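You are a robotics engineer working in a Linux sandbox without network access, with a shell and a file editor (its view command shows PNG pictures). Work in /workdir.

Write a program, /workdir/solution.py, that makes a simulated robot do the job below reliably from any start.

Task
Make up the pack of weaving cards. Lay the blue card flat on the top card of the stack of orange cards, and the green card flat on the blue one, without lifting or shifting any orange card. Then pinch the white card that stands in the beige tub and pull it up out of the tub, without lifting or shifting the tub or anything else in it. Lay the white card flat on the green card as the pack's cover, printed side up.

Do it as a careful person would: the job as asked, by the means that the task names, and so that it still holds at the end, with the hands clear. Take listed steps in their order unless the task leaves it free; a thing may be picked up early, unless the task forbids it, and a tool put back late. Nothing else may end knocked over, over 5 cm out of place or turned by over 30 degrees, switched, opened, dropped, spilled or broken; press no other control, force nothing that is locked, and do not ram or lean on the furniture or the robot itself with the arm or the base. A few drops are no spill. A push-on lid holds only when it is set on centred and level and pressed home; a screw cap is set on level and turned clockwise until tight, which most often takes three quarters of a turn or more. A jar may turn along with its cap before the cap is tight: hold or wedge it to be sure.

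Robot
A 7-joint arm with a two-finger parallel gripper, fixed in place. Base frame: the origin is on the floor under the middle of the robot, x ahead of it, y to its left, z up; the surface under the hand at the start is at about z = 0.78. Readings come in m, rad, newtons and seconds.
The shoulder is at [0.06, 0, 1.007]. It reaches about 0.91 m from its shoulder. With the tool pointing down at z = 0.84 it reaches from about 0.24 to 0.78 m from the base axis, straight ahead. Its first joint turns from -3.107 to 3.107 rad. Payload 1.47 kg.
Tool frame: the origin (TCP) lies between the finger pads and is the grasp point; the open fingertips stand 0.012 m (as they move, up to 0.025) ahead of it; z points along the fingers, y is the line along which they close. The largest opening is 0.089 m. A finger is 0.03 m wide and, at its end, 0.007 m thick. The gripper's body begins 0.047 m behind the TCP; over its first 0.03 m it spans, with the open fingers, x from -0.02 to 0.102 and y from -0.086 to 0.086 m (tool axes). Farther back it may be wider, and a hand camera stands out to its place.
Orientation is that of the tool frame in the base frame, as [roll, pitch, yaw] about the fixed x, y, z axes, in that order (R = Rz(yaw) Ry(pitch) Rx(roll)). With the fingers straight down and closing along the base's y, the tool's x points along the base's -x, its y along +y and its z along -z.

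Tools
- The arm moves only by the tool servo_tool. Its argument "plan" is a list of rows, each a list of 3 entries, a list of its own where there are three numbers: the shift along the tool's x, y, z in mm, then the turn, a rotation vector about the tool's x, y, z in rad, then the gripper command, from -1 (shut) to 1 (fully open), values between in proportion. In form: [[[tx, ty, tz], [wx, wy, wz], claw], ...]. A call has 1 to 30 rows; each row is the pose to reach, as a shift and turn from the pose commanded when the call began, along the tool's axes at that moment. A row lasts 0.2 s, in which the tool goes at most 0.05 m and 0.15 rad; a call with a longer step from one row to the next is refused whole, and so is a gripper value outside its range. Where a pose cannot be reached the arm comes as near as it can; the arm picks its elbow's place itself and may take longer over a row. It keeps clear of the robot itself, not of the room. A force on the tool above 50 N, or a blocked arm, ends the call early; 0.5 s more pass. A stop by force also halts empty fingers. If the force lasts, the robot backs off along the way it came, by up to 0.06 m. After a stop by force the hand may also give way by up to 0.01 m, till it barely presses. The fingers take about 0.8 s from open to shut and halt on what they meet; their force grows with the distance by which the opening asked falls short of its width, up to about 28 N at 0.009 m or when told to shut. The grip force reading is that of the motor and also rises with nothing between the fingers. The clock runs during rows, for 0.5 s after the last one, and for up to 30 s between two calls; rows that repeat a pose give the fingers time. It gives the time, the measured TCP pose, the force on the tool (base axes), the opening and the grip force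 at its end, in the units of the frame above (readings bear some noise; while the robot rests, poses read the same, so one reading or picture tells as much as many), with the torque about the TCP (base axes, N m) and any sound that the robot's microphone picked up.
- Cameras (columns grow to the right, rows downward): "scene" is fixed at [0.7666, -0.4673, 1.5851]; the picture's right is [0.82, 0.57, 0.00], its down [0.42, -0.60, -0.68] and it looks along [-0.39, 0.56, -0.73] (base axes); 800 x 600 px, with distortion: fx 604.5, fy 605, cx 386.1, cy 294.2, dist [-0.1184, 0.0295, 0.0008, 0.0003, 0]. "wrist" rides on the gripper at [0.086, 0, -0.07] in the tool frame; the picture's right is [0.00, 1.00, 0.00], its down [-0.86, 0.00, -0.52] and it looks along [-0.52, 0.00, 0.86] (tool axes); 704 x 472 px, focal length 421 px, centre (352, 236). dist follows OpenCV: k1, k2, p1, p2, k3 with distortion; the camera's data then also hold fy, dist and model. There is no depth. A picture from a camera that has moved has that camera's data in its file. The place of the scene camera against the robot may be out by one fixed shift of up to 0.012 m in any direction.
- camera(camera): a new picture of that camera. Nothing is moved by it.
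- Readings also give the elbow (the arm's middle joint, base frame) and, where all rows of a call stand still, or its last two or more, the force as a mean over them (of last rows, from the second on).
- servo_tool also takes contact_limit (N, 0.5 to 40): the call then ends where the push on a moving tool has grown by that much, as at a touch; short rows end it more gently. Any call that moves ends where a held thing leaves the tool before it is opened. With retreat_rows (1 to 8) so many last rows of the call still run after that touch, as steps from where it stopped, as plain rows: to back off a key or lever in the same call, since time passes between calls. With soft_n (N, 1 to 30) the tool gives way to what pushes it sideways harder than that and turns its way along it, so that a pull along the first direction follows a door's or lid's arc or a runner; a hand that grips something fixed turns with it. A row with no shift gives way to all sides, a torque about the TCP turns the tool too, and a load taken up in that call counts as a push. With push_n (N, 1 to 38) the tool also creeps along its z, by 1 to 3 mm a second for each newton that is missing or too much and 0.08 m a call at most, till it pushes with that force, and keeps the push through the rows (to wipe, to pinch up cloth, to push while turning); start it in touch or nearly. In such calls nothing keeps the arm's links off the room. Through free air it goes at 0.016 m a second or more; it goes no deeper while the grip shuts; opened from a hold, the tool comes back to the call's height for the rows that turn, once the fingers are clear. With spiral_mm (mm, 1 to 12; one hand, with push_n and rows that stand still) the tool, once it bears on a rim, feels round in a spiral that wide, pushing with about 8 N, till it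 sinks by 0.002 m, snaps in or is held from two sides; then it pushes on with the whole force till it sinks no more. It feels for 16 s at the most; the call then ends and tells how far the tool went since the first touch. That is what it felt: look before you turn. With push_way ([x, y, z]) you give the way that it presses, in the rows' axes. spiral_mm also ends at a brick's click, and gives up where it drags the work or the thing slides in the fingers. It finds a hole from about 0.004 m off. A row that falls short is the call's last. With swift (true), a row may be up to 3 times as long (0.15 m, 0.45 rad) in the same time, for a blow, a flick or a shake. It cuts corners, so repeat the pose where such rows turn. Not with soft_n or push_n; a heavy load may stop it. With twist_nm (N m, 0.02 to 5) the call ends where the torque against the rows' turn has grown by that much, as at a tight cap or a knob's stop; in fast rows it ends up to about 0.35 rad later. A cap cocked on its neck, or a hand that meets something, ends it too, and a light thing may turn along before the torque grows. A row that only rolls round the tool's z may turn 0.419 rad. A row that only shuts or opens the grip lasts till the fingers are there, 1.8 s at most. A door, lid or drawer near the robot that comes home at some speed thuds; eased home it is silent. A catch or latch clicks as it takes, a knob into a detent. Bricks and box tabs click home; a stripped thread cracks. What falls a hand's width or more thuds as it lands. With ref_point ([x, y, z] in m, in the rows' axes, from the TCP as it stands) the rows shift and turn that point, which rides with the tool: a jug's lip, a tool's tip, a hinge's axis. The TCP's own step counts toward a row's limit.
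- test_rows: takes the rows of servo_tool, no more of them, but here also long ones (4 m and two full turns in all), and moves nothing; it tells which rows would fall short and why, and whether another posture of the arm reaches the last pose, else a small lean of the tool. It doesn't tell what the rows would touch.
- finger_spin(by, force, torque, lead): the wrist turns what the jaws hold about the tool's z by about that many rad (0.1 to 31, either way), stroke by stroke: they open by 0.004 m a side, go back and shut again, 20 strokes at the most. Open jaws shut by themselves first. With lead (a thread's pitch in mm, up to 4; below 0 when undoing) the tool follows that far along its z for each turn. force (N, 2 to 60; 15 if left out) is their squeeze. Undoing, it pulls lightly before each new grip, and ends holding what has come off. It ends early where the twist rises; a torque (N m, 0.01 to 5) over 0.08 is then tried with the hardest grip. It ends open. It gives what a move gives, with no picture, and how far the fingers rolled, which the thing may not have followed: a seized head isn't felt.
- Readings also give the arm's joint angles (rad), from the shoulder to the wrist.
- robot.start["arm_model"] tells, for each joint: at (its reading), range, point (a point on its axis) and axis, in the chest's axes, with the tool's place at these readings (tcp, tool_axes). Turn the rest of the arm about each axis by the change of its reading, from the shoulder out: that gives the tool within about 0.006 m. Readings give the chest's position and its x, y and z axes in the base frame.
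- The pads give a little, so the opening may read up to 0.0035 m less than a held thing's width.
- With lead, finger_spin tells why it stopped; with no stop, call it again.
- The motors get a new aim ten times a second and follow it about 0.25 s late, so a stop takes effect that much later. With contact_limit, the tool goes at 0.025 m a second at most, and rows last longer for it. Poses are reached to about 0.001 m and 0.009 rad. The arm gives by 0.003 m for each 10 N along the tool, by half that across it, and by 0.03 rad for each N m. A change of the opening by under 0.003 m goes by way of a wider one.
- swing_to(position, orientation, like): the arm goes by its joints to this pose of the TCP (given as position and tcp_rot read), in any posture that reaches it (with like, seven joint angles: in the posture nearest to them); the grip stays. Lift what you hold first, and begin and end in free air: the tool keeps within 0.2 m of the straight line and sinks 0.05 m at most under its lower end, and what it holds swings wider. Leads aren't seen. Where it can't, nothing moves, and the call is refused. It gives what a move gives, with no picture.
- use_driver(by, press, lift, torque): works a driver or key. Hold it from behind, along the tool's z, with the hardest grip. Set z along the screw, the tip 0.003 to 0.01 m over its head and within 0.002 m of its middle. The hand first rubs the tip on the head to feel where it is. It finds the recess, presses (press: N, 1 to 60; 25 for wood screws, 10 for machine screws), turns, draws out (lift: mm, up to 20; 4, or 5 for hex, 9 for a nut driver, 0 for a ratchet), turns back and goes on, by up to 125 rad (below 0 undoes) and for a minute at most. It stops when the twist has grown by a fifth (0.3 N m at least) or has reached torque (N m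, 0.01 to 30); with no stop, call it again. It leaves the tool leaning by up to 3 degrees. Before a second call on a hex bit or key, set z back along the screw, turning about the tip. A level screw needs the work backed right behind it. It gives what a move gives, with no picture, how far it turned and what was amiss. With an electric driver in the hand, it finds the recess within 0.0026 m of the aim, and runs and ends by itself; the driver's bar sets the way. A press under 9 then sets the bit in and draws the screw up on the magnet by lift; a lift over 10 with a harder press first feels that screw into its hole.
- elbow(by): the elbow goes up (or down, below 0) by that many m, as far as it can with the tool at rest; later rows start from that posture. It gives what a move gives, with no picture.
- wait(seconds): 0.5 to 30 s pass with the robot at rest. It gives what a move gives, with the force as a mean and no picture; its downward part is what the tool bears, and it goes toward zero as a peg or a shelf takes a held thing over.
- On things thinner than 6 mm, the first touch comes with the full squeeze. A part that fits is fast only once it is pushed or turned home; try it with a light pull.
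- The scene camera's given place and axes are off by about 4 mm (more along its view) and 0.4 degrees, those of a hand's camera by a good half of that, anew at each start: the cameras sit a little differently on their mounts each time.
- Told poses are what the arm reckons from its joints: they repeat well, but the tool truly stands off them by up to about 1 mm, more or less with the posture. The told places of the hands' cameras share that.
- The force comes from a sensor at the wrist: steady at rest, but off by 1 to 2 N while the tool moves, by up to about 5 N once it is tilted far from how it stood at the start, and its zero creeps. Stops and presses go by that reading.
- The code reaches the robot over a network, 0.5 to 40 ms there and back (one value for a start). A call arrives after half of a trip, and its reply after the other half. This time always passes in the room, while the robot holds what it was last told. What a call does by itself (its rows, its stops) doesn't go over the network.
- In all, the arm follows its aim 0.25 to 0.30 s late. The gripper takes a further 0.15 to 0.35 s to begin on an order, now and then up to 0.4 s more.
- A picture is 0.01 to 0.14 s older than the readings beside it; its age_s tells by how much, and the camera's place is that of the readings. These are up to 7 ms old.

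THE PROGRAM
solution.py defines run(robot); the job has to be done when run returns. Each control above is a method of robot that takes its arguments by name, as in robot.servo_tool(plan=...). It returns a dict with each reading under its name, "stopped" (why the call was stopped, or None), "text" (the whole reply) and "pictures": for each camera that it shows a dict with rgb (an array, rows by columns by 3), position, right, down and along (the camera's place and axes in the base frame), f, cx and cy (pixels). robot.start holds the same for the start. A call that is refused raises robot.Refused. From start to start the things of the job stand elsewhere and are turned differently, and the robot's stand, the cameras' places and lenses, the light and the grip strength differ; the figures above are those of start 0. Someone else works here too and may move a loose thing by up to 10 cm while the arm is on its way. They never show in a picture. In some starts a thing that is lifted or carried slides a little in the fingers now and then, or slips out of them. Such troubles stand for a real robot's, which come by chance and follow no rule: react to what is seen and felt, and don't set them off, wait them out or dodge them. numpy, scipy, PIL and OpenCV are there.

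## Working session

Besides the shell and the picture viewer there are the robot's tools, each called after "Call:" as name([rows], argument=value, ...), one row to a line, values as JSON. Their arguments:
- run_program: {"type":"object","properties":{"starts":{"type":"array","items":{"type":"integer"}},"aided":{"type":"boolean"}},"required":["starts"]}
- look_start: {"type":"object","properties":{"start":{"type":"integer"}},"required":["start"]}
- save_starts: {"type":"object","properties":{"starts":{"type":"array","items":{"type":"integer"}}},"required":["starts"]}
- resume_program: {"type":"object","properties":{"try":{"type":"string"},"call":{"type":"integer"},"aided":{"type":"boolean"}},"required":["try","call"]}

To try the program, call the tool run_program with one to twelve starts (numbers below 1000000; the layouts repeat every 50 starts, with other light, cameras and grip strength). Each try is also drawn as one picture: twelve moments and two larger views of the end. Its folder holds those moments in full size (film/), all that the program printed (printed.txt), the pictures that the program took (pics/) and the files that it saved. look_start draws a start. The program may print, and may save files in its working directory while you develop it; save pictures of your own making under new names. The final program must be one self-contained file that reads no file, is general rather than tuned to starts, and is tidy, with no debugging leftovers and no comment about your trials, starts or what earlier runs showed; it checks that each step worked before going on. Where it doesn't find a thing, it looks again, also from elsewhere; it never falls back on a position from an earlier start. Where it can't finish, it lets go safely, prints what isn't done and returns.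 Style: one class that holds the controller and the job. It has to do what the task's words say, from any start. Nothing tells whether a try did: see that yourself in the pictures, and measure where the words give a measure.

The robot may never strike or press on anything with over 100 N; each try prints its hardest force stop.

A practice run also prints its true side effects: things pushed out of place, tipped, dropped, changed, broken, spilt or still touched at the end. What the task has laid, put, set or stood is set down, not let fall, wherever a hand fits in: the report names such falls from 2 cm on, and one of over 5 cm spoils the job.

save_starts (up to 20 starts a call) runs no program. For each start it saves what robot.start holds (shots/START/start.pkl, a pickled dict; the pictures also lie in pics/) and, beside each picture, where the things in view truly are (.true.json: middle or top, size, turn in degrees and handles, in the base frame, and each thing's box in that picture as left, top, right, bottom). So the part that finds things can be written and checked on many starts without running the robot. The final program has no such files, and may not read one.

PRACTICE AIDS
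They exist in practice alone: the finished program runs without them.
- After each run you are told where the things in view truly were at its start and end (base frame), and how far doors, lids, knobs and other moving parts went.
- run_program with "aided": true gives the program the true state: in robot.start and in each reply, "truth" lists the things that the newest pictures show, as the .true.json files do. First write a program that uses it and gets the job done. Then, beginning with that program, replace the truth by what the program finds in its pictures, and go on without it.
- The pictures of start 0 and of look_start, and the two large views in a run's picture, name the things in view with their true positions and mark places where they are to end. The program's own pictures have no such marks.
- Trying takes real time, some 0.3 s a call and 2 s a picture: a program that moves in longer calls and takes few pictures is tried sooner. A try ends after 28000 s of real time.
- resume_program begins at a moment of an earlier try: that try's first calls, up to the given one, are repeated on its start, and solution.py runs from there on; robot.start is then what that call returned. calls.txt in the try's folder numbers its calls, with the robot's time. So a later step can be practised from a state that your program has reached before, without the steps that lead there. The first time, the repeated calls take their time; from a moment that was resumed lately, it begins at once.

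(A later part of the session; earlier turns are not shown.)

Call:
run_program(starts=[102,105,108,109,110,111,112,113,114,115,116,117])

```text
start 102: the program ran to its end; ended at 236 s after 166 calls; force stops 0; side effects: none; picture: runs/052_start102/film.png
truly, at the start (base frame, m): blue card blank middle [0.495, 0.203, 0.78], turned -42.0 degrees; weaving card middle [0.799, 0.221, 0.789], turned -83.0 degrees; green card blank middle [0.566, 0.032, 0.78], turned 104.0 degrees; pasteboard stock card middle [0.504, -0.138, 0.845], turned 139.0 degrees; waste tub middle [0.484, -0.12, 0.828], turned 49.0 degrees; threading chart middle [0.683, 0.27, 0.78], its own corners [[0.627, 0.36, 0.78], [0.621, 0.184, 0.78], [0.739, 0.18, 0.78], [0.745, 0.356, 0.78]], 100% lying open
truly, at the end (base frame, m): pasteboard stock card middle [0.799, 0.22, 0.792], turned 6.0 degrees; waste tub middle [0.484, -0.12, 0.828], turned 49.0 degrees; threading chart middle [0.683, 0.27, 0.78], its own corners [[0.627, 0.36, 0.78], [0.621, 0.184, 0.78], [0.739, 0.18, 0.78], [0.745, 0.356, 0.78]], 100% lying open; bead box lid middle [0.721, 0.073, 0.805], turned to -0.0 degrees (shut 0.0, open 170.0); clear seed bead bag middle [0.832, 0.132, 0.783], turned -90.0 degrees; drop spindle middle [0.82, 0.429, 0.796], turned -13.0 degrees; old shell piece bag middle [0.836, 0.323, 0.786], turned -90.0 degrees; red bead box middle [0.721, 0.07, 0.792], turned -91.0 degrees; green bead bag middle [0.905, 0.229, 0.786], turned -90.0 degrees; amber bead bag middle [0.908, 0.176, 0.786], turned -90.0 degrees; gold bugle bead bag middle [0.83, 0.066, 0.783], turned -90.0 degrees; lace bobbin bag middle [0.729, 0.417, 0.789], turned -90.0 degrees; shell disc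 bag middle [0.921, 0.094, 0.784], turned -90.0 degrees; bag of spare bags middle [0.909, 0.359, 0.782], turned -90.0 degrees; dark seed bead bag middle [0.94, 0.324, 0.783], turned -90.0 degrees; old card packet middle [0.844, 0.416, 0.782], turned -90.0 degrees
truly, parts that move: bead box lid turns from 0 (shut) to 170 (open) degrees: -0 at the start, -0 to -0 on the way, -0 at the end; bead scale tare button slides from 0 (shut) to 2 (open) mm: -0 at the start, -0 to -0 on the way, -0 at the end
The pack is made up: blue, green and the white cover.

start 105: the program ran to its end; ended at 213 s after 151 calls; force stops 0; side effects: none; picture: runs/052_start105/film.png
truly, at the start (base frame, m): blue card blank middle [0.433, 0.568, 0.78], turned -9.0 degrees; weaving card middle [0.749, 0.271, 0.789], turned -83.0 degrees; green card blank middle [0.482, 0.219, 0.78], turned -142.0 degrees; pasteboard stock card middle [0.345, -0.035, 0.845], turned 1.0 degrees; waste tub middle [0.372, -0.034, 0.828], turned -89.0 degrees; bead box lid middle [0.671, 0.123, 0.805], turned to -0.0 degrees (shut 0.0, open 170.0); brass bead bangle middle [0.372, -0.034, 0.787], turned -89.0 degrees; red bead box middle [0.671, 0.12, 0.792], turned -91.0 degrees; threading chart middle [0.633, 0.32, 0.78], its own corners [[0.577, 0.41, 0.78], [0.571, 0.234, 0.78], [0.689, 0.23, 0.78], [0.695, 0.406, 0.78]], 100% lying open; black bead bag middle [0.78, 0.065, 0.786], turned -90.0 degrees; gold bugle bead bag middle [0.78, 0.116, 0.783], turned -90.0 degrees; clear seed bead bag middle [0.782, 0.182, 0.783], turned -90.0 degrees; weaving card middle [0.749, 0.271, 0.789], turned -83.0 degrees; weaving card middle [0.75, 0.271, 0.786], turned -83.0 degrees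; weaving card middle [0.75, 0.27, 0.785], turned -84.0 degrees; weaving card middle [0.751, 0.27, 0.784], turned -83.0 degrees
truly, at the end (base frame, m): pasteboard stock card middle [0.748, 0.269, 0.792], turned 7.0 degrees; waste tub middle [0.372, -0.034, 0.828], turned -89.0 degrees; threading chart middle [0.633, 0.32, 0.78], its own corners [[0.577, 0.41, 0.78], [0.571, 0.234, 0.78], [0.689, 0.23, 0.78], [0.695, 0.406, 0.78]], 100% lying open; bead box lid middle [0.671, 0.123, 0.805], turned to -0.0 degrees (shut 0.0, open 170.0); clear seed bead bag middle [0.782, 0.182, 0.783], turned -90.0 degrees; drop spindle middle [0.77, 0.479, 0.796], turned -13.0 degrees; old shell piece bag middle [0.786, 0.373, 0.786], turned -90.0 degrees; red bead box middle [0.671, 0.12, 0.792], turned -91.0 degrees; green bead bag middle [0.855, 0.279, 0.786], turned -90.0 degrees; amber bead bag middle [0.858, 0.226, 0.786], turned -90.0 degrees; gold bugle bead bag middle [0.78, 0.116, 0.783], turned -90.0 degrees; lace bobbin bag middle [0.679, 0.467, 0.789], turned -90.0 degrees; shell disc bag middle [0.871, 0.144, 0.784], turned -90.0 degrees; bag of spare bags middle [0.859, 0.409, 0.782], turned -90.0 degrees; dark seed bead bag middle [0.89, 0.374, 0.783], turned -90.0 degrees; old card packet middle [0.794, 0.466, 0.782], turned -90.0 degrees
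truly, parts that move: bead box lid turns from 0 (shut) to 170 (open) degrees: -0 at the start, -0 to -0 on the way, -0 at the end
The pack is made up: blue, green and the white cover.

start 108: the program ran to its end; ended at 223 s after 157 calls; force stops 0; side effects: none; picture: runs/052_start108/film.png
truly, at the start (base frame, m): blue card blank middle [0.402, 0.369, 0.78], turned -162.0 degrees; weaving card middle [0.749, 0.221, 0.789], turned -83.0 degrees; green card blank middle [0.306, -0.036, 0.78], turned 120.0 degrees; pasteboard stock card middle [0.471, 0.11, 0.845], turned 142.0 degrees; waste tub middle [0.45, 0.126, 0.828], turned 52.0 degrees; threading chart middle [0.633, 0.27, 0.78], its own corners [[0.577, 0.36, 0.78], [0.571, 0.184, 0.78], [0.689, 0.18, 0.78], [0.695, 0.356, 0.78]], 100% lying open; lace bobbin bag middle [0.679, 0.417, 0.789], turned -90.0 degrees; bead box lid middle [0.671, 0.073, 0.805], turned to -0.0 degrees (shut 0.0, open 170.0)
truly, at the end (base frame, m): pasteboard stock card middle [0.749, 0.221, 0.792], turned 7.0 degrees; waste tub middle [0.45, 0.126, 0.828], turned 52.0 degrees; weaving card middle [0.752, 0.22, 0.783], turned -79.0 degrees; weaving card middle [0.753, 0.219, 0.781], turned -77.0 degrees; weaving card middle [0.753, 0.219, 0.78], turned -73.0 degrees; threading chart middle [0.633, 0.27, 0.78], its own corners [[0.577, 0.36, 0.78], [0.571, 0.184, 0.78], [0.689, 0.18, 0.78], [0.695, 0.356, 0.78]], 100% lying open; bead box lid middle [0.671, 0.073, 0.805], turned to -0.0 degrees (shut 0.0, open 170.0); clear seed bead bag middle [0.782, 0.132, 0.783], turned -90.0 degrees; drop spindle middle [0.77, 0.429, 0.796], turned -13.0 degrees; old shell piece bag middle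 [0.786, 0.323, 0.786], turned -90.0 degrees; red bead box middle [0.671, 0.07, 0.792], turned -91.0 degrees; green bead bag middle [0.855, 0.229, 0.786], turned -90.0 degrees; amber bead bag middle [0.858, 0.176, 0.786], turned -90.0 degrees; gold bugle bead bag middle [0.78, 0.066, 0.783], turned -90.0 degrees; lace bobbin bag middle [0.679, 0.417, 0.789], turned -90.0 degrees; shell disc bag middle [0.871, 0.094, 0.784], turned -90.0 degrees
truly, parts that move: bead box lid turns from 0 (shut) to 170 (open) degrees: -0 at the start, -0 to -0 on the way, -0 at the end
The pack is made up: blue, green and the white cover.

start 109: the program ran to its end; ended at 176 s after 134 calls; force stops 0; side effects: none; picture: runs/052_start109/film.png
truly, at the start (base frame, m): blue card blank middle [0.459, 0.485, 0.78], turned -82.0 degrees; weaving card middle [0.749, 0.321, 0.789], turned -83.0 degrees; green card blank middle [0.318, 0.385, 0.78], turned -101.0 degrees; pasteboard stock card middle [0.508, -0.064, 0.845], turned -60.0 degrees; waste tub middle [0.521, -0.087, 0.828], turned -150.0 degrees
truly, at the end (base frame, m): pasteboard stock card middle [0.749, 0.321, 0.792], turned 7.0 degrees; waste tub middle [0.521, -0.087, 0.828], turned -150.0 degrees; weaving card middle [0.751, 0.32, 0.784], turned -82.0 degrees; weaving card middle [0.752, 0.32, 0.783], turned -80.0 degrees; weaving card middle [0.753, 0.319, 0.781], turned -77.0 degrees; threading chart middle [0.633, 0.37, 0.78], its own corners [[0.577, 0.46, 0.78], [0.571, 0.284, 0.78], [0.689, 0.28, 0.78], [0.695, 0.456, 0.78]], 100% lying open; bead box lid middle [0.671, 0.173, 0.805], turned to -0.0 degrees (shut 0.0, open 170.0); clear seed bead bag middle [0.782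, 0.232, 0.783], turned -90.0 degrees; red bead box middle [0.671, 0.17, 0.792], turned -91.0 degrees; drop spindle middle [0.77, 0.529, 0.796], turned -13.0 degrees; old shell piece bag middle [0.786, 0.423, 0.786], turned -90.0 degrees; green bead bag middle [0.855, 0.329, 0.786], turned -90.0 degrees; amber bead bag middle [0.858, 0.276, 0.786], turned -90.0 degrees; gold bugle bead bag middle [0.78, 0.166, 0.783], turned -90.0 degrees; lace bobbin bag middle [0.679, 0.517, 0.789], turned -90.0 degrees; shell disc bag middle [0.871, 0.194, 0.784], turned -90.0 degrees
truly, parts that move: bead box lid turns from 0 (shut) to 170 (open) degrees: -0 at the start, -0 to -0 on the way, -0 at the end; bead scale tare button slides from 0 (shut) to 2 (open) mm: -0 at the start, -0 to -0 on the way, -0 at the end
The pack is made up: blue, green and the white cover.

start 110: the program ran to its end; ended at 201 s after 151 calls; force stops 0; side effects: none; picture: runs/052_start110/film.png
truly, at the start (base frame, m): blue card blank middle [0.46, 0.404, 0.78], turned 179.0 degrees; weaving card middle [0.699, 0.271, 0.789], turned -83.0 degrees; green card blank middle [0.372, 0.349, 0.78], turned 174.0 degrees; pasteboard stock card middle [0.397, 0.12, 0.845], turned 31.0 degrees; waste tub middle [0.42, 0.134, 0.828], turned -59.0 degrees; brass bead bangle middle [0.42, 0.134, 0.787], turned -59.0 degrees; threading chart middle [0.583, 0.32, 0.78], its own corners [[0.527, 0.41, 0.78], [0.521, 0.234, 0.78], [0.639, 0.23, 0.78], [0.645, 0.406, 0.78]], 100% lying open; bead box lid middle [0.621, 0.123, 0.805], turned to -0.0 degrees (shut 0.0, open 170.0); red bead box middle [0.621, 0.12, 0.792], turned -91.0 degrees
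truly, at the end (base frame, m): pasteboard stock card middle [0.698, 0.271, 0.792], turned 7.0 degrees; waste tub middle [0.42, 0.134, 0.828], turned -59.0 degrees; threading chart middle [0.583, 0.32, 0.78], its own corners [[0.527, 0.41, 0.78], [0.521, 0.234, 0.78], [0.639, 0.23, 0.78], [0.645, 0.406, 0.78]], 100% lying open; bead box lid middle [0.621, 0.123, 0.805], turned to -0.0 degrees (shut 0.0, open 170.0); clear seed bead bag middle [0.732, 0.182, 0.783], turned -90.0 degrees; drop spindle middle [0.72, 0.479, 0.796], turned -13.0 degrees; old shell piece bag middle [0.736, 0.373, 0.786], turned -90.0 degrees; red bead box middle [0.621, 0.12, 0.792], turned -91.0 degrees; green bead bag middle [0.805, 0.279, 0.786], turned -90.0 degrees; amber bead bag middle [0.808, 0.226, 0.786], turned -90.0 degrees; gold bugle bead bag middle [0.73, 0.116, 0.783], turned -90.0 degrees; lace bobbin bag middle [0.629, 0.467, 0.789], turned -90.0 degrees; shell disc bag middle [0.821, 0.144, 0.784], turned -90.0 degrees; bag of spare bags middle [0.809, 0.409, 0.782], turned -90.0 degrees; old card packet middle [0.744, 0.466, 0.782], turned -90.0 degrees; dark seed bead bag middle [0.84, 0.374, 0.783], turned -90.0 degrees
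truly, parts that move: bead box lid turns from 0 (shut) to 170 (open) degrees: -0 at the start, -0 to -0 on the way, -0 at the end; bead scale tare button slides from 0 (shut) to 2 (open) mm: -0 at the start, -0 to -0 on the way, -0 at the end
The pack is made up: blue, green and the white cover.

start 111: the program ran to its end; ended at 225 s after 161 calls; force stops 0; side effects: none; picture: runs/052_start111/film.png
truly, at the start (base frame, m): blue card blank middle [0.481, 0.286, 0.78], turned 59.0 degrees; weaving card middle [0.699, 0.271, 0.789], turned -83.0 degrees; green card blank middle [0.365, 0.223, 0.78], turned -66.0 degrees; pasteboard stock card middle [0.377, -0.114, 0.845], turned 59.0 degrees; waste tub middle [0.391, -0.091, 0.828], turned -31.0 degrees; brass bead bangle middle [0.391, -0.091, 0.787], turned -31.0 degrees; bead box lid middle [0.621, 0.123, 0.805], turned to -0.0 degrees (shut 0.0, open 170.0); red bead box middle [0.621, 0.12, 0.792], turned -91.0 degrees; black bead bag middle [0.73, 0.065, 0.786], turned -90.0 degrees
truly, at the end (base frame, m): pasteboard stock card middle [0.699, 0.271, 0.792], turned 6.0 degrees; waste tub middle [0.391, -0.091, 0.828], turned -31.0 degrees; threading chart middle [0.583, 0.32, 0.78], its own corners [[0.527, 0.41, 0.78], [0.521, 0.234, 0.78], [0.639, 0.23, 0.78], [0.645, 0.406, 0.78]], 100% lying open; bead box lid middle [0.621, 0.123, 0.805], turned to -0.0 degrees (shut 0.0, open 170.0); clear seed bead bag middle [0.732, 0.182, 0.783], turned -90.0 degrees; red bead box middle [0.621, 0.12, 0.792], turned -91.0 degrees; drop spindle middle [0.72, 0.479, 0.796], turned -13.0 degrees; old shell piece bag middle [0.736, 0.373, 0.786], turned -90.0 degrees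; green bead bag middle [0.805, 0.279, 0.786], turned -90.0 degrees; amber bead bag middle [0.808, 0.226, 0.786], turned -90.0 degrees; gold bugle bead bag middle [0.73, 0.116, 0.783], turned -90.0 degrees; lace bobbin bag middle [0.629, 0.467, 0.789], turned -90.0 degrees; shell disc bag middle [0.821, 0.144, 0.784], turned -90.0 degrees; bag of spare bags middle [0.809, 0.409, 0.782], turned -90.0 degrees; dark seed bead bag middle [0.84, 0.374, 0.783], turned -90.0 degrees; black bead bag middle [0.73, 0.065, 0.786], turned -90.0 degrees
truly, parts that move: bead box lid turns from 0 (shut) to 170 (open) degrees: -0 at the start, -0 to -0 on the way, -0 at the end; bead scale tare button slides from 0 (shut) to 2 (open) mm: -0 at the start, -0 to -0 on the way, -0 at the end
The pack is made up: blue, green and the white cover.

start 112: the program ran to its end; ended at 204 s after 152 calls; force stops 0; side effects: none; picture: runs/052_start112/film.png
truly, at the start (base frame, m): blue card blank middle [0.54, 0.389, 0.78], turned -7.0 degrees; weaving card middle [0.749, 0.321, 0.789], turned -83.0 degrees; green card blank middle [0.351, 0.347, 0.78], turned -127.0 degrees; pasteboard stock card middle [0.399, 0.093, 0.845], turned -28.0 degrees; waste tub middle [0.422, 0.08, 0.828], turned -118.0 degrees; brass bead bangle middle [0.422, 0.08, 0.787], turned -118.0 degrees; bead box lid middle [0.671, 0.173, 0.805], turned to -0.0 degrees (shut 0.0, open 170.0); red bead box middle [0.671, 0.17, 0.792], turned -91.0 degrees
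truly, at the end (base frame, m): pasteboard stock card middle [0.749, 0.32, 0.792], turned 7.0 degrees; waste tub middle [0.422, 0.08, 0.828], turned -118.0 degrees; threading chart middle [0.633, 0.37, 0.78], its own corners [[0.577, 0.46, 0.78], [0.571, 0.284, 0.78], [0.689, 0.28, 0.78], [0.695, 0.456, 0.78]], 100% lying open; bead box lid middle [0.671, 0.173, 0.805], turned to -0.0 degrees (shut 0.0, open 170.0); clear seed bead bag middle [0.782, 0.232, 0.783], turned -90.0 degrees; red bead box middle [0.671, 0.17, 0.792], turned -91.0 degrees; drop spindle middle [0.77, 0.529, 0.796], turned -13.0 degrees; old shell piece bag middle [0.786, 0.423, 0.786], turned -90.0 degrees; green bead bag middle [0.855, 0.329, 0.786], turned -90.0 degrees; amber bead bag middle [0.858, 0.276, 0.786], turned -90.0 degrees; gold bugle bead bag middle [0.78, 0.166, 0.783], turned -90.0 degrees; lace bobbin bag middle [0.679, 0.517, 0.789], turned -90.0 degrees; shell disc bag middle [0.871, 0.194, 0.784], turned -90.0 degrees; bag of spare bags middle [0.859, 0.459, 0.782], turned -90.0 degrees; dark seed bead bag middle [0.89, 0.424, 0.783], turned -90.0 degrees; black bead bag middle [0.78, 0.115, 0.786], turned -90.0 degrees
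truly, parts that move: bead box lid turns from 0 (shut) to 170 (open) degrees: -0 at the start, -0 to -0 on the way, -0 at the end; bead scale tare button slides from 0 (shut) to 2 (open) mm: -0 at the start, -0 to -0 on the way, -0 at the end
The pack is made up: blue, green and the white cover.

start 113: the program ran to its end; ended at 259 s after 176 calls; force stops 0; side effects: none; picture: runs/052_start113/film.png
truly, at the start (base frame, m): blue card blank middle [0.449, 0.342, 0.78], turned -136.0 degrees; weaving card middle [0.699, 0.221, 0.789], turned -83.0 degrees; green card blank middle [0.245, 0.031, 0.78], turned 95.0 degrees; pasteboard stock card middle [0.431, -0.144, 0.845], turned -147.0 degrees; waste tub middle [0.409, -0.159, 0.828], turned 123.0 degrees; brass bead bangle middle [0.409, -0.159, 0.787], turned 123.0 degrees; bead box lid middle [0.621, 0.073, 0.805], turned to -0.0 degrees (shut 0.0, open 170.0); red bead box middle [0.621, 0.07, 0.792], turned -91.0 degrees; bead scale tare button middle [0.604, -0.375, 0.799], slid to -0.0 (shut 0.0, open 0.002); measuring jug middle [0.76, -0.178, 0.852], turned 180.0 degrees; bead scale middle [0.69, -0.32, 0.789], turned -90.0 degrees; black bead bag middle [0.73, 0.015, 0.786], turned -90.0 degrees; bead dish middle [0.45, -0.47, 0.796], turned -90.0 degrees; gold bugle bead bag middle [0.73, 0.066, 0.783], turned -90.0 degrees; blue bead jar lid middle [0.3, -0.51, 0.837], turned -90.0 degrees; blue bead jar middle [0.3, -0.51, 0.81], turned -90.0 degrees
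truly, at the end (base frame, m): pasteboard stock card middle [0.699, 0.221, 0.792], turned 7.0 degrees; waste tub middle [0.409, -0.159, 0.828], turned 123.0 degrees; threading chart middle [0.583, 0.27, 0.78], its own corners [[0.527, 0.36, 0.78], [0.521, 0.184, 0.78], [0.639, 0.18, 0.78], [0.645, 0.356, 0.78]], 100% lying open; bead box lid middle [0.621, 0.073, 0.805], turned to -0.0 degrees (shut 0.0, open 170.0); clear seed bead bag middle [0.732, 0.132, 0.783], turned -90.0 degrees; drop spindle middle [0.72, 0.429, 0.796], turned -13.0 degrees; old shell piece bag middle [0.736, 0.323, 0.786], turned -90.0 degrees; red bead box middle [0.621, 0.07, 0.792], turned -91.0 degrees; green bead bag middle [0.805, 0.229, 0.786], turned -90.0 degrees; amber bead bag middle [0.808, 0.176, 0.786], turned -90.0 degrees; gold bugle bead bag middle [0.73, 0.066, 0.783], turned -90.0 degrees; lace bobbin bag middle [0.629, 0.417, 0.789], turned -90.0 degrees; shell disc bag middle [0.821, 0.094, 0.784], turned -90.0 degrees; bag of spare bags middle [0.809, 0.359, 0.782], turned -90.0 degrees; dark seed bead bag middle [0.84, 0.324, 0.783], turned -90.0 degrees; old card packet middle [0.744, 0.416, 0.782], turned -90.0 degrees
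truly, parts that move: bead box lid turns from 0 (shut) to 170 (open) degrees: -0 at the start, -0 to -0 on the way, -0 at the end; bead scale tare button slides from 0 (shut) to 2 (open) mm: -0 at the start, -0 to -0 on the way, -0 at the end
The green card: the fingers have found no hold on the card.
The pack is made up: blue, green and the white cover.

start 114: the program ran to its end; ended at 241 s after 168 calls; force stops 0; side effects: none; picture: runs/052_start114/film.png
truly, at the start (base frame, m): blue card blank middle [0.412, 0.37, 0.78], turned 4.0 degrees; weaving card middle [0.749, 0.221, 0.789], turned -83.0 degrees; green card blank middle [0.404, -0.053, 0.78], turned -25.0 degrees; pasteboard stock card middle [0.63, -0.107, 0.845], turned -120.0 degrees; waste tub middle [0.617, -0.13, 0.828], turned 150.0 degrees; brass bead bangle middle [0.617, -0.13, 0.787], turned 150.0 degrees; bead box lid middle [0.671, 0.073, 0.805], turned to -0.0 degrees (shut 0.0, open 170.0); red bead box middle [0.671, 0.07, 0.792], turned -91.0 degrees; measuring jug middle [0.81, -0.178, 0.852], turned 180.0 degrees; black bead bag middle [0.78, 0.015, 0.786], turned -90.0 degrees; gold bugle bead bag middle [0.78, 0.066, 0.783], turned -90.0 degrees; bead scale tare button middle [0.654, -0.375, 0.799], slid to -0.0 (shut 0.0, open 0.002); bead scale middle [0.74, -0.32, 0.789], turned -90.0 degrees; clear seed bead bag middle [0.782, 0.132, 0.783], turned -90.0 degrees; large pompom ring middle [0.853, -0.001, 0.781], turned -90.0 degrees; small pompom ring middle [0.856, 0.002, 0.783], turned -90.0 degrees
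truly, at the end (base frame, m): pasteboard stock card middle [0.749, 0.221, 0.792], turned 7.0 degrees; threading chart middle [0.633, 0.27, 0.78], its own corners [[0.577, 0.36, 0.78], [0.571, 0.184, 0.78], [0.689, 0.18, 0.78], [0.695, 0.356, 0.78]], 100% lying open; bead box lid middle [0.671, 0.073, 0.805], turned to -0.0 degrees (shut 0.0, open 170.0); clear seed bead bag middle [0.782, 0.132, 0.783], turned -90.0 degrees; red bead box middle [0.671, 0.07, 0.792], turned -91.0 degrees; drop spindle middle [0.77, 0.429, 0.796], turned -13.0 degrees; old shell piece bag middle [0.786, 0.323, 0.786], turned -90.0 degrees; green bead bag middle [0.855, 0.229, 0.786], turned -90.0 degrees; amber bead bag middle [0.858, 0.176, 0.786], turned -90.0 degrees; gold bugle bead bag middle [0.78, 0.066, 0.783], turned -90.0 degrees; lace bobbin bag middle [0.679, 0.417, 0.789], turned -90.0 degrees; shell disc bag middle [0.871, 0.094, 0.784], turned -90.0 degrees; bag of spare bags middle [0.859, 0.359, 0.782], turned -90.0 degrees; dark seed bead bag middle [0.89, 0.324, 0.783], turned -90.0 degrees; old card packet middle [0.794, 0.416, 0.782], turned -90.0 degrees; black bead bag middle [0.78, 0.015, 0.786], turned -90.0 degrees
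truly, parts that move: bead box lid turns from 0 (shut) to 170 (open) degrees: -0 at the start, -0 to -0 on the way, -0 at the end; bead scale tare button slides from 0 (shut) to 2 (open) mm: -0 at the start, -0 to -0 on the way, -0 at the end
The pack is made up: blue, green and the white cover.

start 115: the program ran to its end; ended at 218 s after 147 calls; force stops 0; side effects: none; picture: runs/052_start115/film.png
truly, at the start (base frame, m): blue card blank middle [0.312, 0.277, 0.78], turned -28.0 degrees; weaving card middle [0.749, 0.221, 0.789], turned -83.0 degrees; green card blank middle [0.417, 0.036, 0.78], turned 110.0 degrees; pasteboard stock card middle [0.453, 0.194, 0.845], turned 91.0 degrees; waste tub middle [0.452, 0.221, 0.828], turned 1.0 degrees; brass bead bangle middle [0.452, 0.221, 0.787], turned 1.0 degrees; threading chart middle [0.633, 0.27, 0.78], its own corners [[0.577, 0.36, 0.78], [0.571, 0.185, 0.78], [0.689, 0.18, 0.78], [0.695, 0.356, 0.78]], 100% lying open; lace bobbin bag middle [0.679, 0.417, 0.789], turned -90.0 degrees; drop spindle middle [0.77, 0.429, 0.796], turned -13.0 degrees; bead box lid middle [0.671, 0.073, 0.805], turned to -0.0 degrees (shut 0.0, open 170.0); weaving card middle [0.749, 0.221, 0.789], turned -83.0 degrees; weaving card middle [0.749, 0.222, 0.788], turned -83.0 degrees; weaving card middle [0.75, 0.221, 0.785], turned -84.0 degrees; weaving card middle [0.751, 0.22, 0.784], turned -82.0 degrees; weaving card middle [0.752, 0.22, 0.783], turned -80.0 degrees; weaving card middle [0.753, 0.219, 0.781], turned -77.0 degrees
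truly, at the end (base frame, m): pasteboard stock card middle [0.749, 0.221, 0.792], turned 6.0 degrees; waste tub middle [0.452, 0.221, 0.828], turned 1.0 degrees; threading chart middle [0.633, 0.27, 0.78], its own corners [[0.577, 0.36, 0.78], [0.571, 0.185, 0.78], [0.689, 0.18, 0.78], [0.695, 0.356, 0.78]], 100% lying open; bead box lid middle [0.671, 0.073, 0.805], turned to -0.0 degrees (shut 0.0, open 170.0); clear seed bead bag middle [0.782, 0.132, 0.783], turned -90.0 degrees; red bead box middle [0.671, 0.07, 0.792], turned -91.0 degrees; drop spindle middle [0.77, 0.429, 0.796], turned -13.0 degrees; old shell piece bag middle [0.786, 0.323, 0.786], turned -90.0 degrees; green bead bag middle [0.855, 0.229, 0.786], turned -90.0 degrees; amber bead bag middle [0.857, 0.176, 0.786], turned -90.0 degrees; gold bugle bead bag middle [0.78, 0.066, 0.783], turned -90.0 degrees; lace bobbin bag middle [0.679, 0.417, 0.789], turned -90.0 degrees; shell disc bag middle [0.871, 0.094, 0.784], turned -90.0 degrees; bag of spare bags middle [0.859, 0.359, 0.782], turned -90.0 degrees; dark seed bead bag middle [0.89, 0.324, 0.783], turned -90.0 degrees; old card packet middle [0.794, 0.416, 0.782], turned -90.0 degrees
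truly, parts that move: bead box lid turns from 0 (shut) to 170 (open) degrees: -0 at the start, -0 to -0 on the way, -0 at the end
The pack is made up: blue, green and the white cover.

start 116: the program ran to its end; ended at 185 s after 134 calls; force stops 0; side effects: none; picture: runs/052_start116/film.png
truly, at the start (base frame, m): blue card blank middle [0.401, 0.52, 0.78], turned -11.0 degrees; weaving card middle [0.749, 0.271, 0.789], turned -83.0 degrees; green card blank middle [0.501, 0.411, 0.78], turned 29.0 degrees; pasteboard stock card middle [0.355, 0.12, 0.845], turned -74.0 degrees; waste tub middle [0.363, 0.095, 0.828], turned -164.0 degrees; brass bead bangle middle [0.363, 0.095, 0.787], turned -164.0 degrees; threading chart middle [0.633, 0.32, 0.78], its own corners [[0.577, 0.41, 0.78], [0.571, 0.234, 0.78], [0.689, 0.23, 0.78], [0.695, 0.406, 0.78]], 100% lying open; bead box lid middle [0.671, 0.123, 0.805], turned to -0.0 degrees (shut 0.0, open 170.0); red bead box middle [0.671, 0.12, 0.792], turned -91.0 degrees
truly, at the end (base frame, m): pasteboard stock card middle [0.749, 0.271, 0.792], turned 7.0 degrees; waste tub middle [0.363, 0.095, 0.828], turned -164.0 degrees; threading chart middle [0.633, 0.32, 0.78], its own corners [[0.577, 0.41, 0.78], [0.571, 0.234, 0.78], [0.689, 0.23, 0.78], [0.695, 0.406, 0.78]], 100% lying open; bead box lid middle [0.671, 0.123, 0.805], turned to -0.0 degrees (shut 0.0, open 170.0); clear seed bead bag middle [0.782, 0.182, 0.783], turned -90.0 degrees; red bead box middle [0.671, 0.12, 0.792], turned -91.0 degrees; drop spindle middle [0.77, 0.479, 0.796], turned -13.0 degrees; old shell piece bag middle [0.786, 0.373, 0.786], turned -90.0 degrees; green bead bag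 middle [0.855, 0.279, 0.786], turned -90.0 degrees; amber bead bag middle [0.858, 0.226, 0.786], turned -90.0 degrees; gold bugle bead bag middle [0.78, 0.116, 0.783], turned -90.0 degrees; lace bobbin bag middle [0.679, 0.467, 0.789], turned -90.0 degrees; shell disc bag middle [0.871, 0.144, 0.784], turned -90.0 degrees; bag of spare bags middle [0.859, 0.409, 0.782], turned -90.0 degrees; dark seed bead bag middle [0.89, 0.374, 0.783], turned -90.0 degrees; black bead bag middle [0.78, 0.065, 0.786], turned -90.0 degrees
truly, parts that move: bead box lid turns from 0 (shut) to 170 (open) degrees: -0 at the start, -0 to -0 on the way, -0 at the end; bead scale tare button slides from 0 (shut) to 2 (open) mm: -0 at the start, -0 to -0 on the way, -0 at the end
The pack is made up: blue, green and the white cover.

start 117: the program ran to its end; ended at 227 s after 154 calls; force stops 0; side effects: none; picture: runs/052_start117/film.png
truly, at the start (base frame, m): blue card blank middle [0.527, 0.185, 0.78], turned 131.0 degrees; weaving card middle [0.749, 0.221, 0.789], turned -83.0 degrees; green card blank middle [0.315, 0.126, 0.78], turned -149.0 degrees; pasteboard stock card middle [0.356, -0.057, 0.845], turned -165.0 degrees; waste tub middle [0.33, -0.064, 0.828], turned 105.0 degrees; bead box lid middle [0.671, 0.073, 0.805], turned to -0.0 degrees (shut 0.0, open 170.0); red bead box middle [0.671, 0.07, 0.792], turned -91.0 degrees; bead scale tare button middle [0.654, -0.375, 0.799], slid to -0.0 (shut 0.0, open 0.002); bead dish middle [0.5, -0.47, 0.796], turned -90.0 degrees; measuring jug middle [0.81, -0.178, 0.852], turned -180.0 degrees; blue bead jar lid middle [0.35, -0.51, 0.837], turned -90.0 degrees
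truly, at the end (base frame, m): pasteboard stock card middle [0.749, 0.221, 0.792], turned 7.0 degrees; waste tub middle [0.33, -0.064, 0.828], turned 105.0 degrees; threading chart middle [0.633, 0.27, 0.78], its own corners [[0.577, 0.36, 0.78], [0.571, 0.185, 0.78], [0.689, 0.18, 0.78], [0.695, 0.356, 0.78]], 100% lying open; bead box lid middle [0.671, 0.073, 0.805], turned to -0.0 degrees (shut 0.0, open 170.0); clear seed bead bag middle [0.782, 0.132, 0.783], turned -90.0 degrees; drop spindle middle [0.77, 0.429, 0.796], turned -13.0 degrees; old shell piece bag middle [0.786, 0.323, 0.786], turned -90.0 degrees; red bead box middle [0.671, 0.07, 0.792], turned -91.0 degrees; green bead bag middle [0.855, 0.229, 0.786], turned -90.0 degrees; amber bead bag middle [0.857, 0.176, 0.786], turned -90.0 degrees; gold bugle bead bag middle [0.78, 0.066, 0.783], turned -90.0 degrees; lace bobbin bag middle [0.679, 0.417, 0.789], turned -90.0 degrees; shell disc bag middle [0.871, 0.094, 0.784], turned -90.0 degrees; bag of spare bags middle [0.859, 0.359, 0.782], turned -90.0 degrees; dark seed bead bag middle [0.89, 0.324, 0.783], turned -90.0 degrees; old card packet middle [0.794, 0.416, 0.782], turned -90.0 degrees
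truly, parts that move: bead box lid turns from 0 (shut) to 170 (open) degrees: -0 at the start, -0 to -0 on the way, -0 at the end; bead scale tare button slides from 0 (shut) to 2 (open) mm: -0 at the start, -0 to -0 on the way, -0 at the end
The pack is made up: blue, green and the white cover.
```

```bash
cd /workdir; d=runs/052_start113; head -c 600 $d/calls.txt; echo; grep -n "push_n" $d/calls.txt | cut -c1-220; ls $d/pics | head -80
```

```text
1 0.8 s servo_tool
2 5.6 s swing_to
3 6.4 s servo_tool
4 6.4 s camera
5 8.7 s swing_to
6 9.5 s servo_tool
7 9.5 s camera
8 12.7 s swing_to
9 14.3 s servo_tool
10 14.3 s camera
11 16.1 s swing_to
12 16.9 s servo_tool
13 16.9 s camera
14 20.5 s servo_tool
15 21.7 s servo_tool
16 21.8 s camera
17 23.4 s servo_tool
18 25.2 s swing_to
19 27.1 s servo_tool
20 27.1 s camera
21 29.6 s servo_tool
22 31.0 s servo_tool
23 33.2 s servo_tool
24 33.2 s camera
25 39.8 s servo_tool
26 41.4 s servo_tool
27 42.6 s servo_tool
28 42.7 s camera
29 44.7 s servo_tool
30 46.1 s servo_tool
31 48.3 s servo_tool
32 48.3
000_scene.json
000_scene.png
000_wrist.json
000_wrist.png
005_wrist.json
005_wrist.png
008_wrist.json
008_wrist.png
012_wrist.json
012_wrist.png
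015_wrist.json
015_wrist.png
019_wrist.json
019_wrist.png
024_wrist.json
024_wrist.png
029_wrist.json
029_wrist.png
034_wrist.json
034_wrist.png
039_wrist.json
039_wrist.png
044_wrist.json
044_wrist.png
049_wrist.json
049_wrist.png
054_wrist.json
054_wrist.png
060_wrist.json
060_wrist.png
067_wrist.json
067_wrist.png
070_wrist.json
070_wrist.png
072_wrist.json
072_wrist.png
079_wrist.json
079_wrist.png
084_wrist.json
084_wrist.png
095_wrist.json
095_wrist.png
100_wrist.json
100_wrist.png
105_wrist.json
105_wrist.png
110_wrist.json
110_wrist.png
115_wrist.json
115_wrist.png
119_wrist.json
119_wrist.png
124_wrist.json
124_wrist.png
129_wrist.json
129_wrist.png
134_wrist.json
134_wrist.png
138_wrist.json
138_wrist.png
143_wrist.json
143_wrist.png
147_wrist.json
147_wrist.png
152_wrist.json
152_wrist.png
157_wrist.json
157_wrist.png
164_wrist.json
164_wrist.png
166_wrist.json
166_wrist.png
168_wrist.json
168_wrist.png
175_wrist.json
175_wrist.png
179_wrist.json
179_wrist.png
185_wrist.json
185_wrist.png
```

View /workdir/runs/052_start113/film.png

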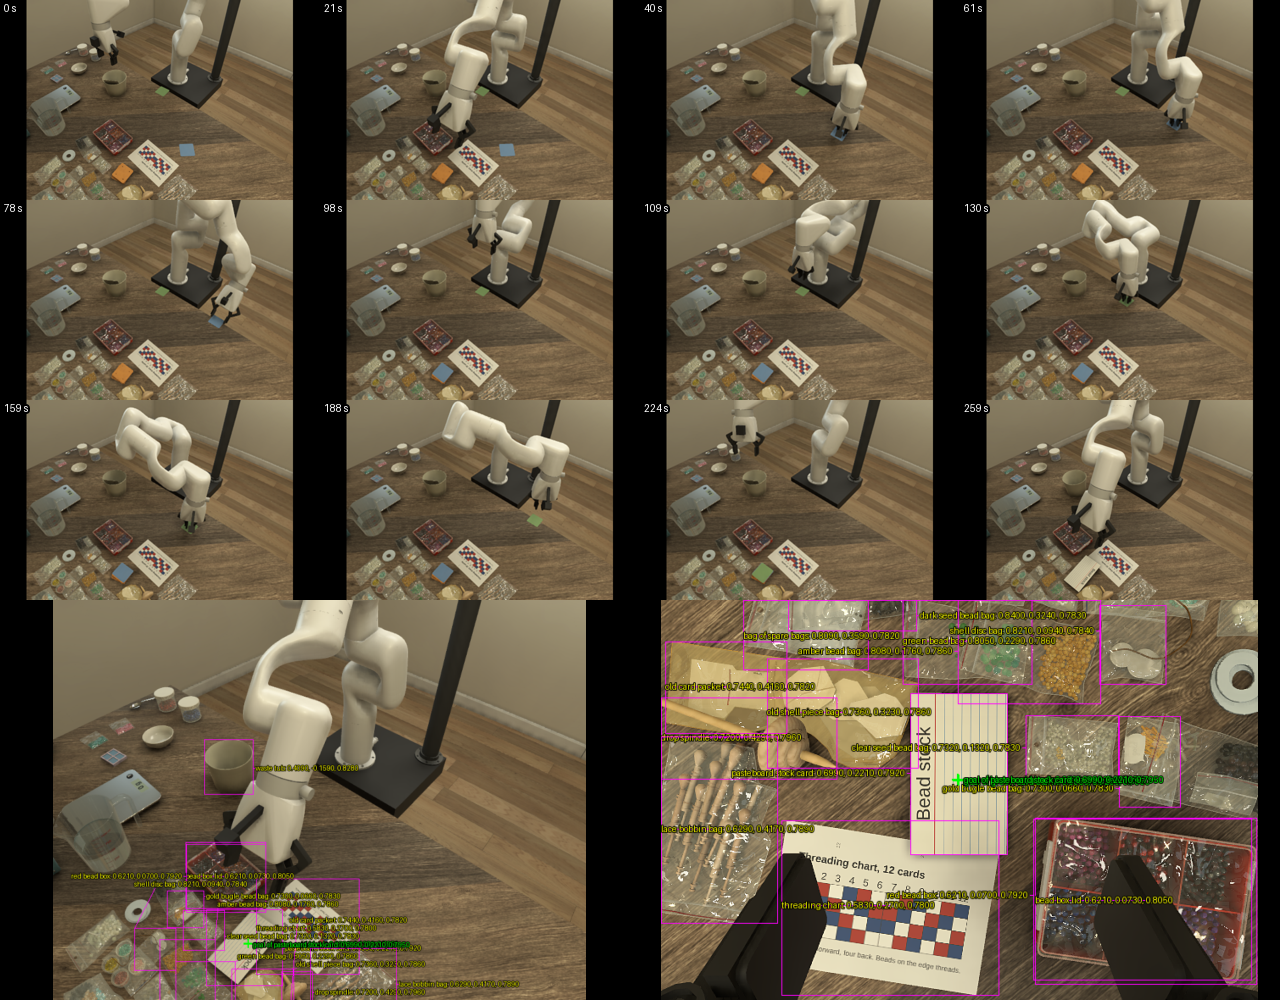

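```bash
cd /workdir; d=runs/052_start113; sed -n 70,110p $d/calls.txt; cat dev/trace.py; cat dev/build.sh; grep -n "trace(" dev/job.py | head -40
```

```text
70 101.3 s servo_tool
71 102.3 s servo_tool
72 103.1 s servo_tool
73 103.9 s servo_tool
74 104.7 s servo_tool
75 106.9 s servo_tool
76 108.1 s servo_tool
77 108.9 s servo_tool
78 108.9 s camera
79 111.4 s servo_tool
80 112.8 s servo_tool
81 115.0 s servo_tool
82 115.0 s camera
83 121.7 s servo_tool
84 123.2 s servo_tool
85 124.4 s servo_tool
86 124.5 s camera
87 125.9 s servo_tool
88 127.3 s servo_tool
89 129.5 s servo_tool
90 129.6 s camera
91 136.2 s servo_tool
92 137.8 s servo_tool
93 138.9 s servo_tool
94 139.0 s camera
95 140.4 s servo_tool
96 141.8 s servo_tool
97 144.0 s servo_tool
98 144.0 s camera
99 150.7 s servo_tool
100 152.2 s servo_tool
101 153.4 s servo_tool
102 153.5 s camera
103 155.1 s servo_tool
104 156.5 s servo_tool
105 158.7 s servo_tool
106 158.7 s camera
107 165.3 s servo_tool
108 166.9 s servo_tool
109 168.1 s servo_tool
110 168.1 s camera


np.set_printoptions(precision=3, suppress=True, linewidth=200)
_T = [0]
def trace(*a):
    with open("trace.txt", "a") as f: print("%.0f" % _T[0], *a, file=f)
_read = PackMaker.read
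def _r(self, reply):
    _T[0] = reply["time_s"]
    if reply.get("stopped") or "out of reach" in reply.get("text", ""): trace("STOP", (reply.get("stopped") or "")[8:62], reply["position"], reply["contact_force"], reply["joint angles"], [l for l in reply["text"].split("\n") if "reach" in l])
    with open("joints.txt", "a") as f: builtins.print("%.1f" % _T[0], reply["position"], reply["joint angles"], reply["elbow"], reply["contact_force"], reply["grip_width"], reply["finger_force"], file=f)
    return _read(self, reply)
PackMaker.read = _r
import builtins
def print(*a, **k):
    builtins.print(*a, **k)
    if "file" not in k: trace("PRINT", *a)
import pickle
_look = PackMaker.look
_L = []
def _l(self):
    p = _look(self)
    _L.append(dict({k: v for k, v in p.items() if k in ("position", "right", "down", "along", "f", "cx", "cy")}, tool=self.tool, opening=self.opening, held=self.held, t=_T[0], table=self.table, pack=self.pack, edge=self.edge, tub=self.tub, loose=dict(self.loose)))
    pickle.dump(_L, open("looks.pkl", "wb"))
    trace("   look", len(_L) - 1) if 0 else None
    return p
PackMaker.look = _l
def run(robot):
    m = PackMaker(robot); m.run()
    if m.tub is not None: m.look_down(m.tub[:3, 3], 0.25)
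cd /workdir/dev && cat vis.py job.py trace.py > ../solution.py && python3 -c "import ast;ast.parse(open('../solution.py').read())"
163:            trace("REFUSED")
273:        trace("on pack top", self.top, None if top is None else (top - self.pack)[:3, 3] * 1000)
320:                trace("tub", [round(float(q), 2) for _, q in find_tubs(picture, self.table + TUB_HEIGHT)])
386:        trace("still", name, "%.2f" % agreement(picture, name, self.loose[name]))
423:            trace(name, "at", middle, "inset %.1f skew %.1f" % (inset * 1000, np.degrees(skew)), "berth", route[-1], "table %.4f" % self.table, "overlap %.2f" % self.overlap(name, self.loose[name]), "room %.0f" % (1000 * values_under(self.room_for(name), self.loose[name], size_of(name)).min()))
445:        trace("pinch %.4f of %.4f" % (self.opening, size[1]), self.force)
460:        trace("hold", (d := np.linalg.inv(self.tool @ seat) @ card)[:3, 3] * 1000, np.degrees(Rotation.from_matrix(d[:3, :3]).as_rotvec()), "q %.2f w %.4f" % (quality, self.opening))
480:        trace("before pinch", (seen - card)[:3, 3] * 1000, "q %.2f" % quality)
506:        trace("cover", cover[:3, 3], np.degrees([heading_of(cover), tilt_of(cover)]), "q %.2f" % quality, shows_print(picture, cover))
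515:            trace("cover close", cover[:3, 3], "q %.2f" % quality, np.degrees(tilt_of(cover)), shows_print(picture, cover))
574:        trace("dip %.1f lacking %.1f" % (np.degrees(dip), lacking * 1000))
582:        trace("down", (self.tool - goal)[:3, 3] * 1000, self.force, self.joints)
622:        trace("laid", name, [((c - self.pack)[:3, 3] * 1000, round(float(np.degrees(wrap(heading_of(c) - heading_of(self.pack), np.pi / 2)))), round(float(q), 2)) for c, q in sightings])
665:        trace("edge", self.edge[:3, 3], "tub", self.tub[:3, 3], "pack", self.pack[:3, 3], np.degrees(heading_of(self.pack)))
```

```bash
cd /workdir; cp solution.py dev/clean_052.py; sed -n 50,72p runs/052_start113/calls.txt; sh dev/build.sh
```

```text
50 74.8 s servo_tool
51 76.4 s servo_tool
52 78.2 s servo_tool
53 79.6 s servo_tool
54 81.0 s servo_tool
55 81.0 s camera
56 86.0 s servo_tool
57 86.0 s camera
58 87.2 s servo_tool
59 87.3 s camera
60 88.7 s servo_tool
61 90.3 s servo_tool
62 91.7 s servo_tool
63 92.9 s servo_tool
64 93.9 s servo_tool
65 93.9 s camera
66 95.6 s servo_tool
67 97.7 s swing_to
68 99.6 s servo_tool
69 99.7 s camera
70 101.3 s servo_tool
71 102.3 s servo_tool
72 103.1 s servo_tool
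```

Call:
run_program(starts=[113])

```text
start 113: the program ran to its end; ended at 245 s after 172 calls; force stops 0; side effects: none; picture: runs/053_start113/film.png
truly, at the start (base frame, m): blue card blank middle [0.449, 0.342, 0.78], turned -136.0 degrees; weaving card middle [0.699, 0.221, 0.789], turned -83.0 degrees; green card blank middle [0.245, 0.031, 0.78], turned 95.0 degrees; pasteboard stock card middle [0.431, -0.144, 0.845], turned -147.0 degrees; waste tub middle [0.409, -0.159, 0.828], turned 123.0 degrees; brass bead bangle middle [0.409, -0.159, 0.787], turned 123.0 degrees; bead box lid middle [0.621, 0.073, 0.805], turned to -0.0 degrees (shut 0.0, open 170.0); red bead box middle [0.621, 0.07, 0.792], turned -91.0 degrees; bead scale tare button middle [0.604, -0.375, 0.799], slid to -0.0 (shut 0.0, open 0.002); measuring jug middle [0.76, -0.178, 0.852], turned 180.0 degrees; bead scale middle [0.69, -0.32, 0.789], turned -90.0 degrees; black bead bag middle [0.73, 0.015, 0.786], turned -90.0 degrees; bead dish middle [0.45, -0.47, 0.796], turned -90.0 degrees; gold bugle bead bag middle [0.73, 0.066, 0.783], turned -90.0 degrees; blue bead jar lid middle [0.3, -0.51, 0.837], turned -90.0 degrees; blue bead jar middle [0.3, -0.51, 0.81], turned -90.0 degrees
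truly, at the end (base frame, m): pasteboard stock card middle [0.699, 0.221, 0.792], turned 6.0 degrees; waste tub middle [0.409, -0.159, 0.828], turned 123.0 degrees; brass bead bangle middle [0.409, -0.159, 0.787], turned 123.0 degrees; bead scale tare button middle [0.604, -0.375, 0.799], slid to -0.0 (shut 0.0, open 0.002); bead box lid middle [0.621, 0.073, 0.805], turned to -0.0 degrees (shut 0.0, open 170.0); bead dish middle [0.45, -0.47, 0.796], turned -90.0 degrees; red bead box middle [0.621, 0.07, 0.792], turned -91.0 degrees; bead scale middle [0.69, -0.32, 0.789], turned -90.0 degrees; measuring jug middle [0.76, -0.178, 0.852], turned 180.0 degrees; blue bead jar lid middle [0.3, -0.51, 0.837], turned -90.0 degrees; black bead bag middle [0.73, 0.015, 0.786], turned -90.0 degrees; blue bead jar middle [0.3, -0.51, 0.81], turned -90.0 degrees; resin pendant mould middle [0.59, -0.51, 0.785], turned -82.0 degrees; gold bugle bead bag middle [0.73, 0.066, 0.783], turned -90.0 degrees
truly, parts that move: bead box lid turns from 0 (shut) to 170 (open) degrees: -0 at the start, -0 to -0 on the way, -0 at the end; bead scale tare button slides from 0 (shut) to 2 (open) mm: -0 at the start, -0 to -0 on the way, -0 at the end
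The green card: the fingers have found no hold on the card.
The pack is made up: blue, green and the white cover.
```

```bash
cd /workdir; cp dev/clean_052.py solution.py; d=runs/053_start113; awk '$1>88 && $1<125' $d/trace.txt | cut -c1-330; awk '$1>88 && $1<125' $d/joints.txt | cut -c1-200
```

```text
93 on pack top orange None
93 laid blue [(array([-0.344,  0.607,  0.   ]), 0, 1.0)]
99 green at [0.246 0.031 0.781] inset 24.8 skew -5.3 berth [0.26 0.32] table 0.7797 overlap 0.00 room 286
101 STOP  [0.2461, 0.0312, 0.8244] [-0.1, 0.1, -0.1] [-0.094, -0.963, 0.41, 3.159, 0.414, 0.948, -0.216] ["out of reach, approached as far as the arm can: row 1 (row 1: the arm would meet the robot's body; short by 0.004 m and 0.0 rad)"]
102 STOP  [0.246, 0.0312, 0.8244] [0.0, 0.0, -0.2] [-0.106, -0.969, 0.431, 3.159, 0.433, 0.953, -0.229] ["out of reach, approached as far as the arm can: row 1 (row 1: the arm would meet the robot's body; short by 0.0 m and 0.0 rad)"]
103 STOP  [0.246, 0.0311, 0.8233] [0.0, 0.1, -0.1] [-0.119, -0.97, 0.45, 3.159, 0.454, 0.953, -0.241] ["out of reach, approached as far as the arm can: row 1 (row 1: the arm would meet the robot's body; short by 0.0 m and 0.0 rad)"]
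104 STOP  [0.2461, 0.0311, 0.8225] [-0.1, 0.0, -0.2] [-0.117, -0.965, 0.452, 3.161, 0.456, 0.948, -0.241] ["out of reach, approached as far as the arm can: row 1 (row 1: the arm would meet the robot's body; short by 0.0 m and 0.0 rad)"]
104 PRINT The green card: the fingers have found no hold on the card.
108 green at [0.246 0.031 0.781] inset 24.8 skew -5.3 berth [0.26 0.32] table 0.7797 overlap 0.00 room 286
114 still green 1.00
124 green at [0.288 0.096 0.781] inset 67.2 skew -0.0 berth [0.26 0.32] table 0.7797 overlap 0.00 room 221
89.5 [0.6741, 0.218, 0.8159] [0.112, 0.59, 0.195, 1.883, -1.084, 0.199, 1.147] [0.2631, 0.0329, 1.2219] [-0.8, 0.3, 0.0] 0.0753 0.0
90.9 [0.6727, 0.2186, 0.8406] [0.068, 0.536, 0.255, 1.904, -1.005, 0.239, 1.063] [0.2521, 0.026, 1.2329] [-0.6, 0.0, 0.0] 0.0753 0.1
92.1 [0.6457, 0.2139, 0.9002] [-0.052, 0.354, 0.415, 2.012, -0.77, 0.344, 0.862] [0.208, 0.0128, 1.265] [-0.4, -0.2, -0.4] 0.0753 0.0
93.1 [0.6458, 0.2151, 0.8557] [0.024, 0.44, 0.314, 2.005, -0.911, 0.271, 0.984] [0.2291, 0.0201, 1.2511] [-1.1, 0.1, -0.1] 0.0888 0.0
94.8 [0.6461, 0.2142, 1.0494] [-0.157, 0.155, 0.572, 1.845, -0.363, 0.668, 0.496] [0.1522, 0.014, 1.2899] [-0.2, -0.1, 0.6] 0.0888 0.1
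96.9 [0.2477, 0.0306, 1.0498] [0.157, -1.035, 0.003, 2.557, 0.002, 1.616, 0.035] [-0.163, -0.0348, 1.2021] [-0.1, 0.2, -0.4] 0.0888 0.1
98.9 [0.247, 0.031, 0.8993] [0.154, -1.079, 0.005, 3.0, 0.01, 1.225, 0.037] [-0.171, -0.035, 1.1919] [-0.3, 0.2, -0.2] 0.0199 0.0
100.6 [0.2461, 0.031, 0.8246] [-0.094, -0.963, 0.414, 3.159, 0.412, 0.949, -0.215] [-0.1498, 0.041, 1.2137] [0.4, 0.2, -0.5] 0.0199 0.0
101.4 [0.2461, 0.0312, 0.8244] [-0.094, -0.963, 0.41, 3.159, 0.414, 0.948, -0.216] [-0.1498, 0.041, 1.2137] [-0.1, 0.1, -0.1] 0.0199 0.1
102.2 [0.246, 0.0312, 0.8244] [-0.106, -0.969, 0.431, 3.159, 0.433, 0.953, -0.229] [-0.151, 0.0452, 1.212] [0.0, 0.0, -0.2] 0.0199 0.1
103.0 [0.246, 0.0311, 0.8233] [-0.119, -0.97, 0.45, 3.159, 0.454, 0.953, -0.241] [-0.1512, 0.048, 1.2122] [0.0, 0.1, -0.1] 0.0199 0.0
103.8 [0.2461, 0.0311, 0.8225] [-0.117, -0.965, 0.452, 3.161, 0.456, 0.948, -0.241] [-0.1501, 0.0481, 1.2131] [-0.1, 0.0, -0.2] 0.0199 0.1
106.0 [0.2457, 0.0312, 0.9695] [-0.244, -1.154, 0.288, 2.8, 0.262, 1.482, -0.264] [-0.177, 0.074, 1.1721] [-0.6, 0.3, -0.3] 0.0199 0.0
107.2 [0.2462, 0.0309, 0.8994] [-0.192, -1.141, 0.354, 2.991, 0.332, 1.285, -0.251] [-0.1779, 0.0651, 1.1741] [-0.7, -0.1, -0.4] 0.0199 0.0
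108.0 [0.2461, 0.031, 0.8995] [-0.19, -1.147, 0.354, 2.993, 0.332, 1.285, -0.253] [-0.1789, 0.065, 1.1731] [-0.3, 0.2, -0.1] 0.0199 0.0
110.8 [0.2454, 0.0316, 0.8247] [1.011, -1.515, -1.121, 3.075, -1.11, 1.534, 0.834] [-0.055, -0.272, 1.046] [-0.5, 0.0, -0.1] 0.0199 0.2
112.2 [0.246, 0.0313, 0.81] [1.016, -1.464, -1.182, 3.093, -1.187, 1.492, 0.857] [-0.0507, -0.271, 1.0581] [-0.2, -0.1, -0.3] 0.0199 0.0
114.4 [0.2467, 0.031, 0.8058] [1.005, -1.452, -1.208, 3.096, -1.213, 1.473, 0.85] [-0.053, -0.2702, 1.0601] [-0.7, 1.0, 9.3] 0.0199 0.1
121.1 [0.2907, 0.1107, 0.8055] [1.592, -1.155, -1.304, 2.868, -1.21, 1.26, 1.307] [0.116, -0.261, 1.1379] [-1.5, -3.8, 10.1] 0.0207 0.9
122.7 [0.2904, 0.1116, 0.8149] [1.578, -1.168, -1.26, 2.866, -1.171, 1.278, 1.295] [0.1118, -0.2631, 1.1371] [-0.4, 0.0, -0.3] 0.0199 0.1
123.8 [0.2903, 0.1112, 0.9003] [1.562, -1.237, -0.946, 2.758, -0.888, 1.485, 1.244] [0.1, -0.267, 1.132] [-0.3, 0.1, -0.3] 0.0199 0.1
```

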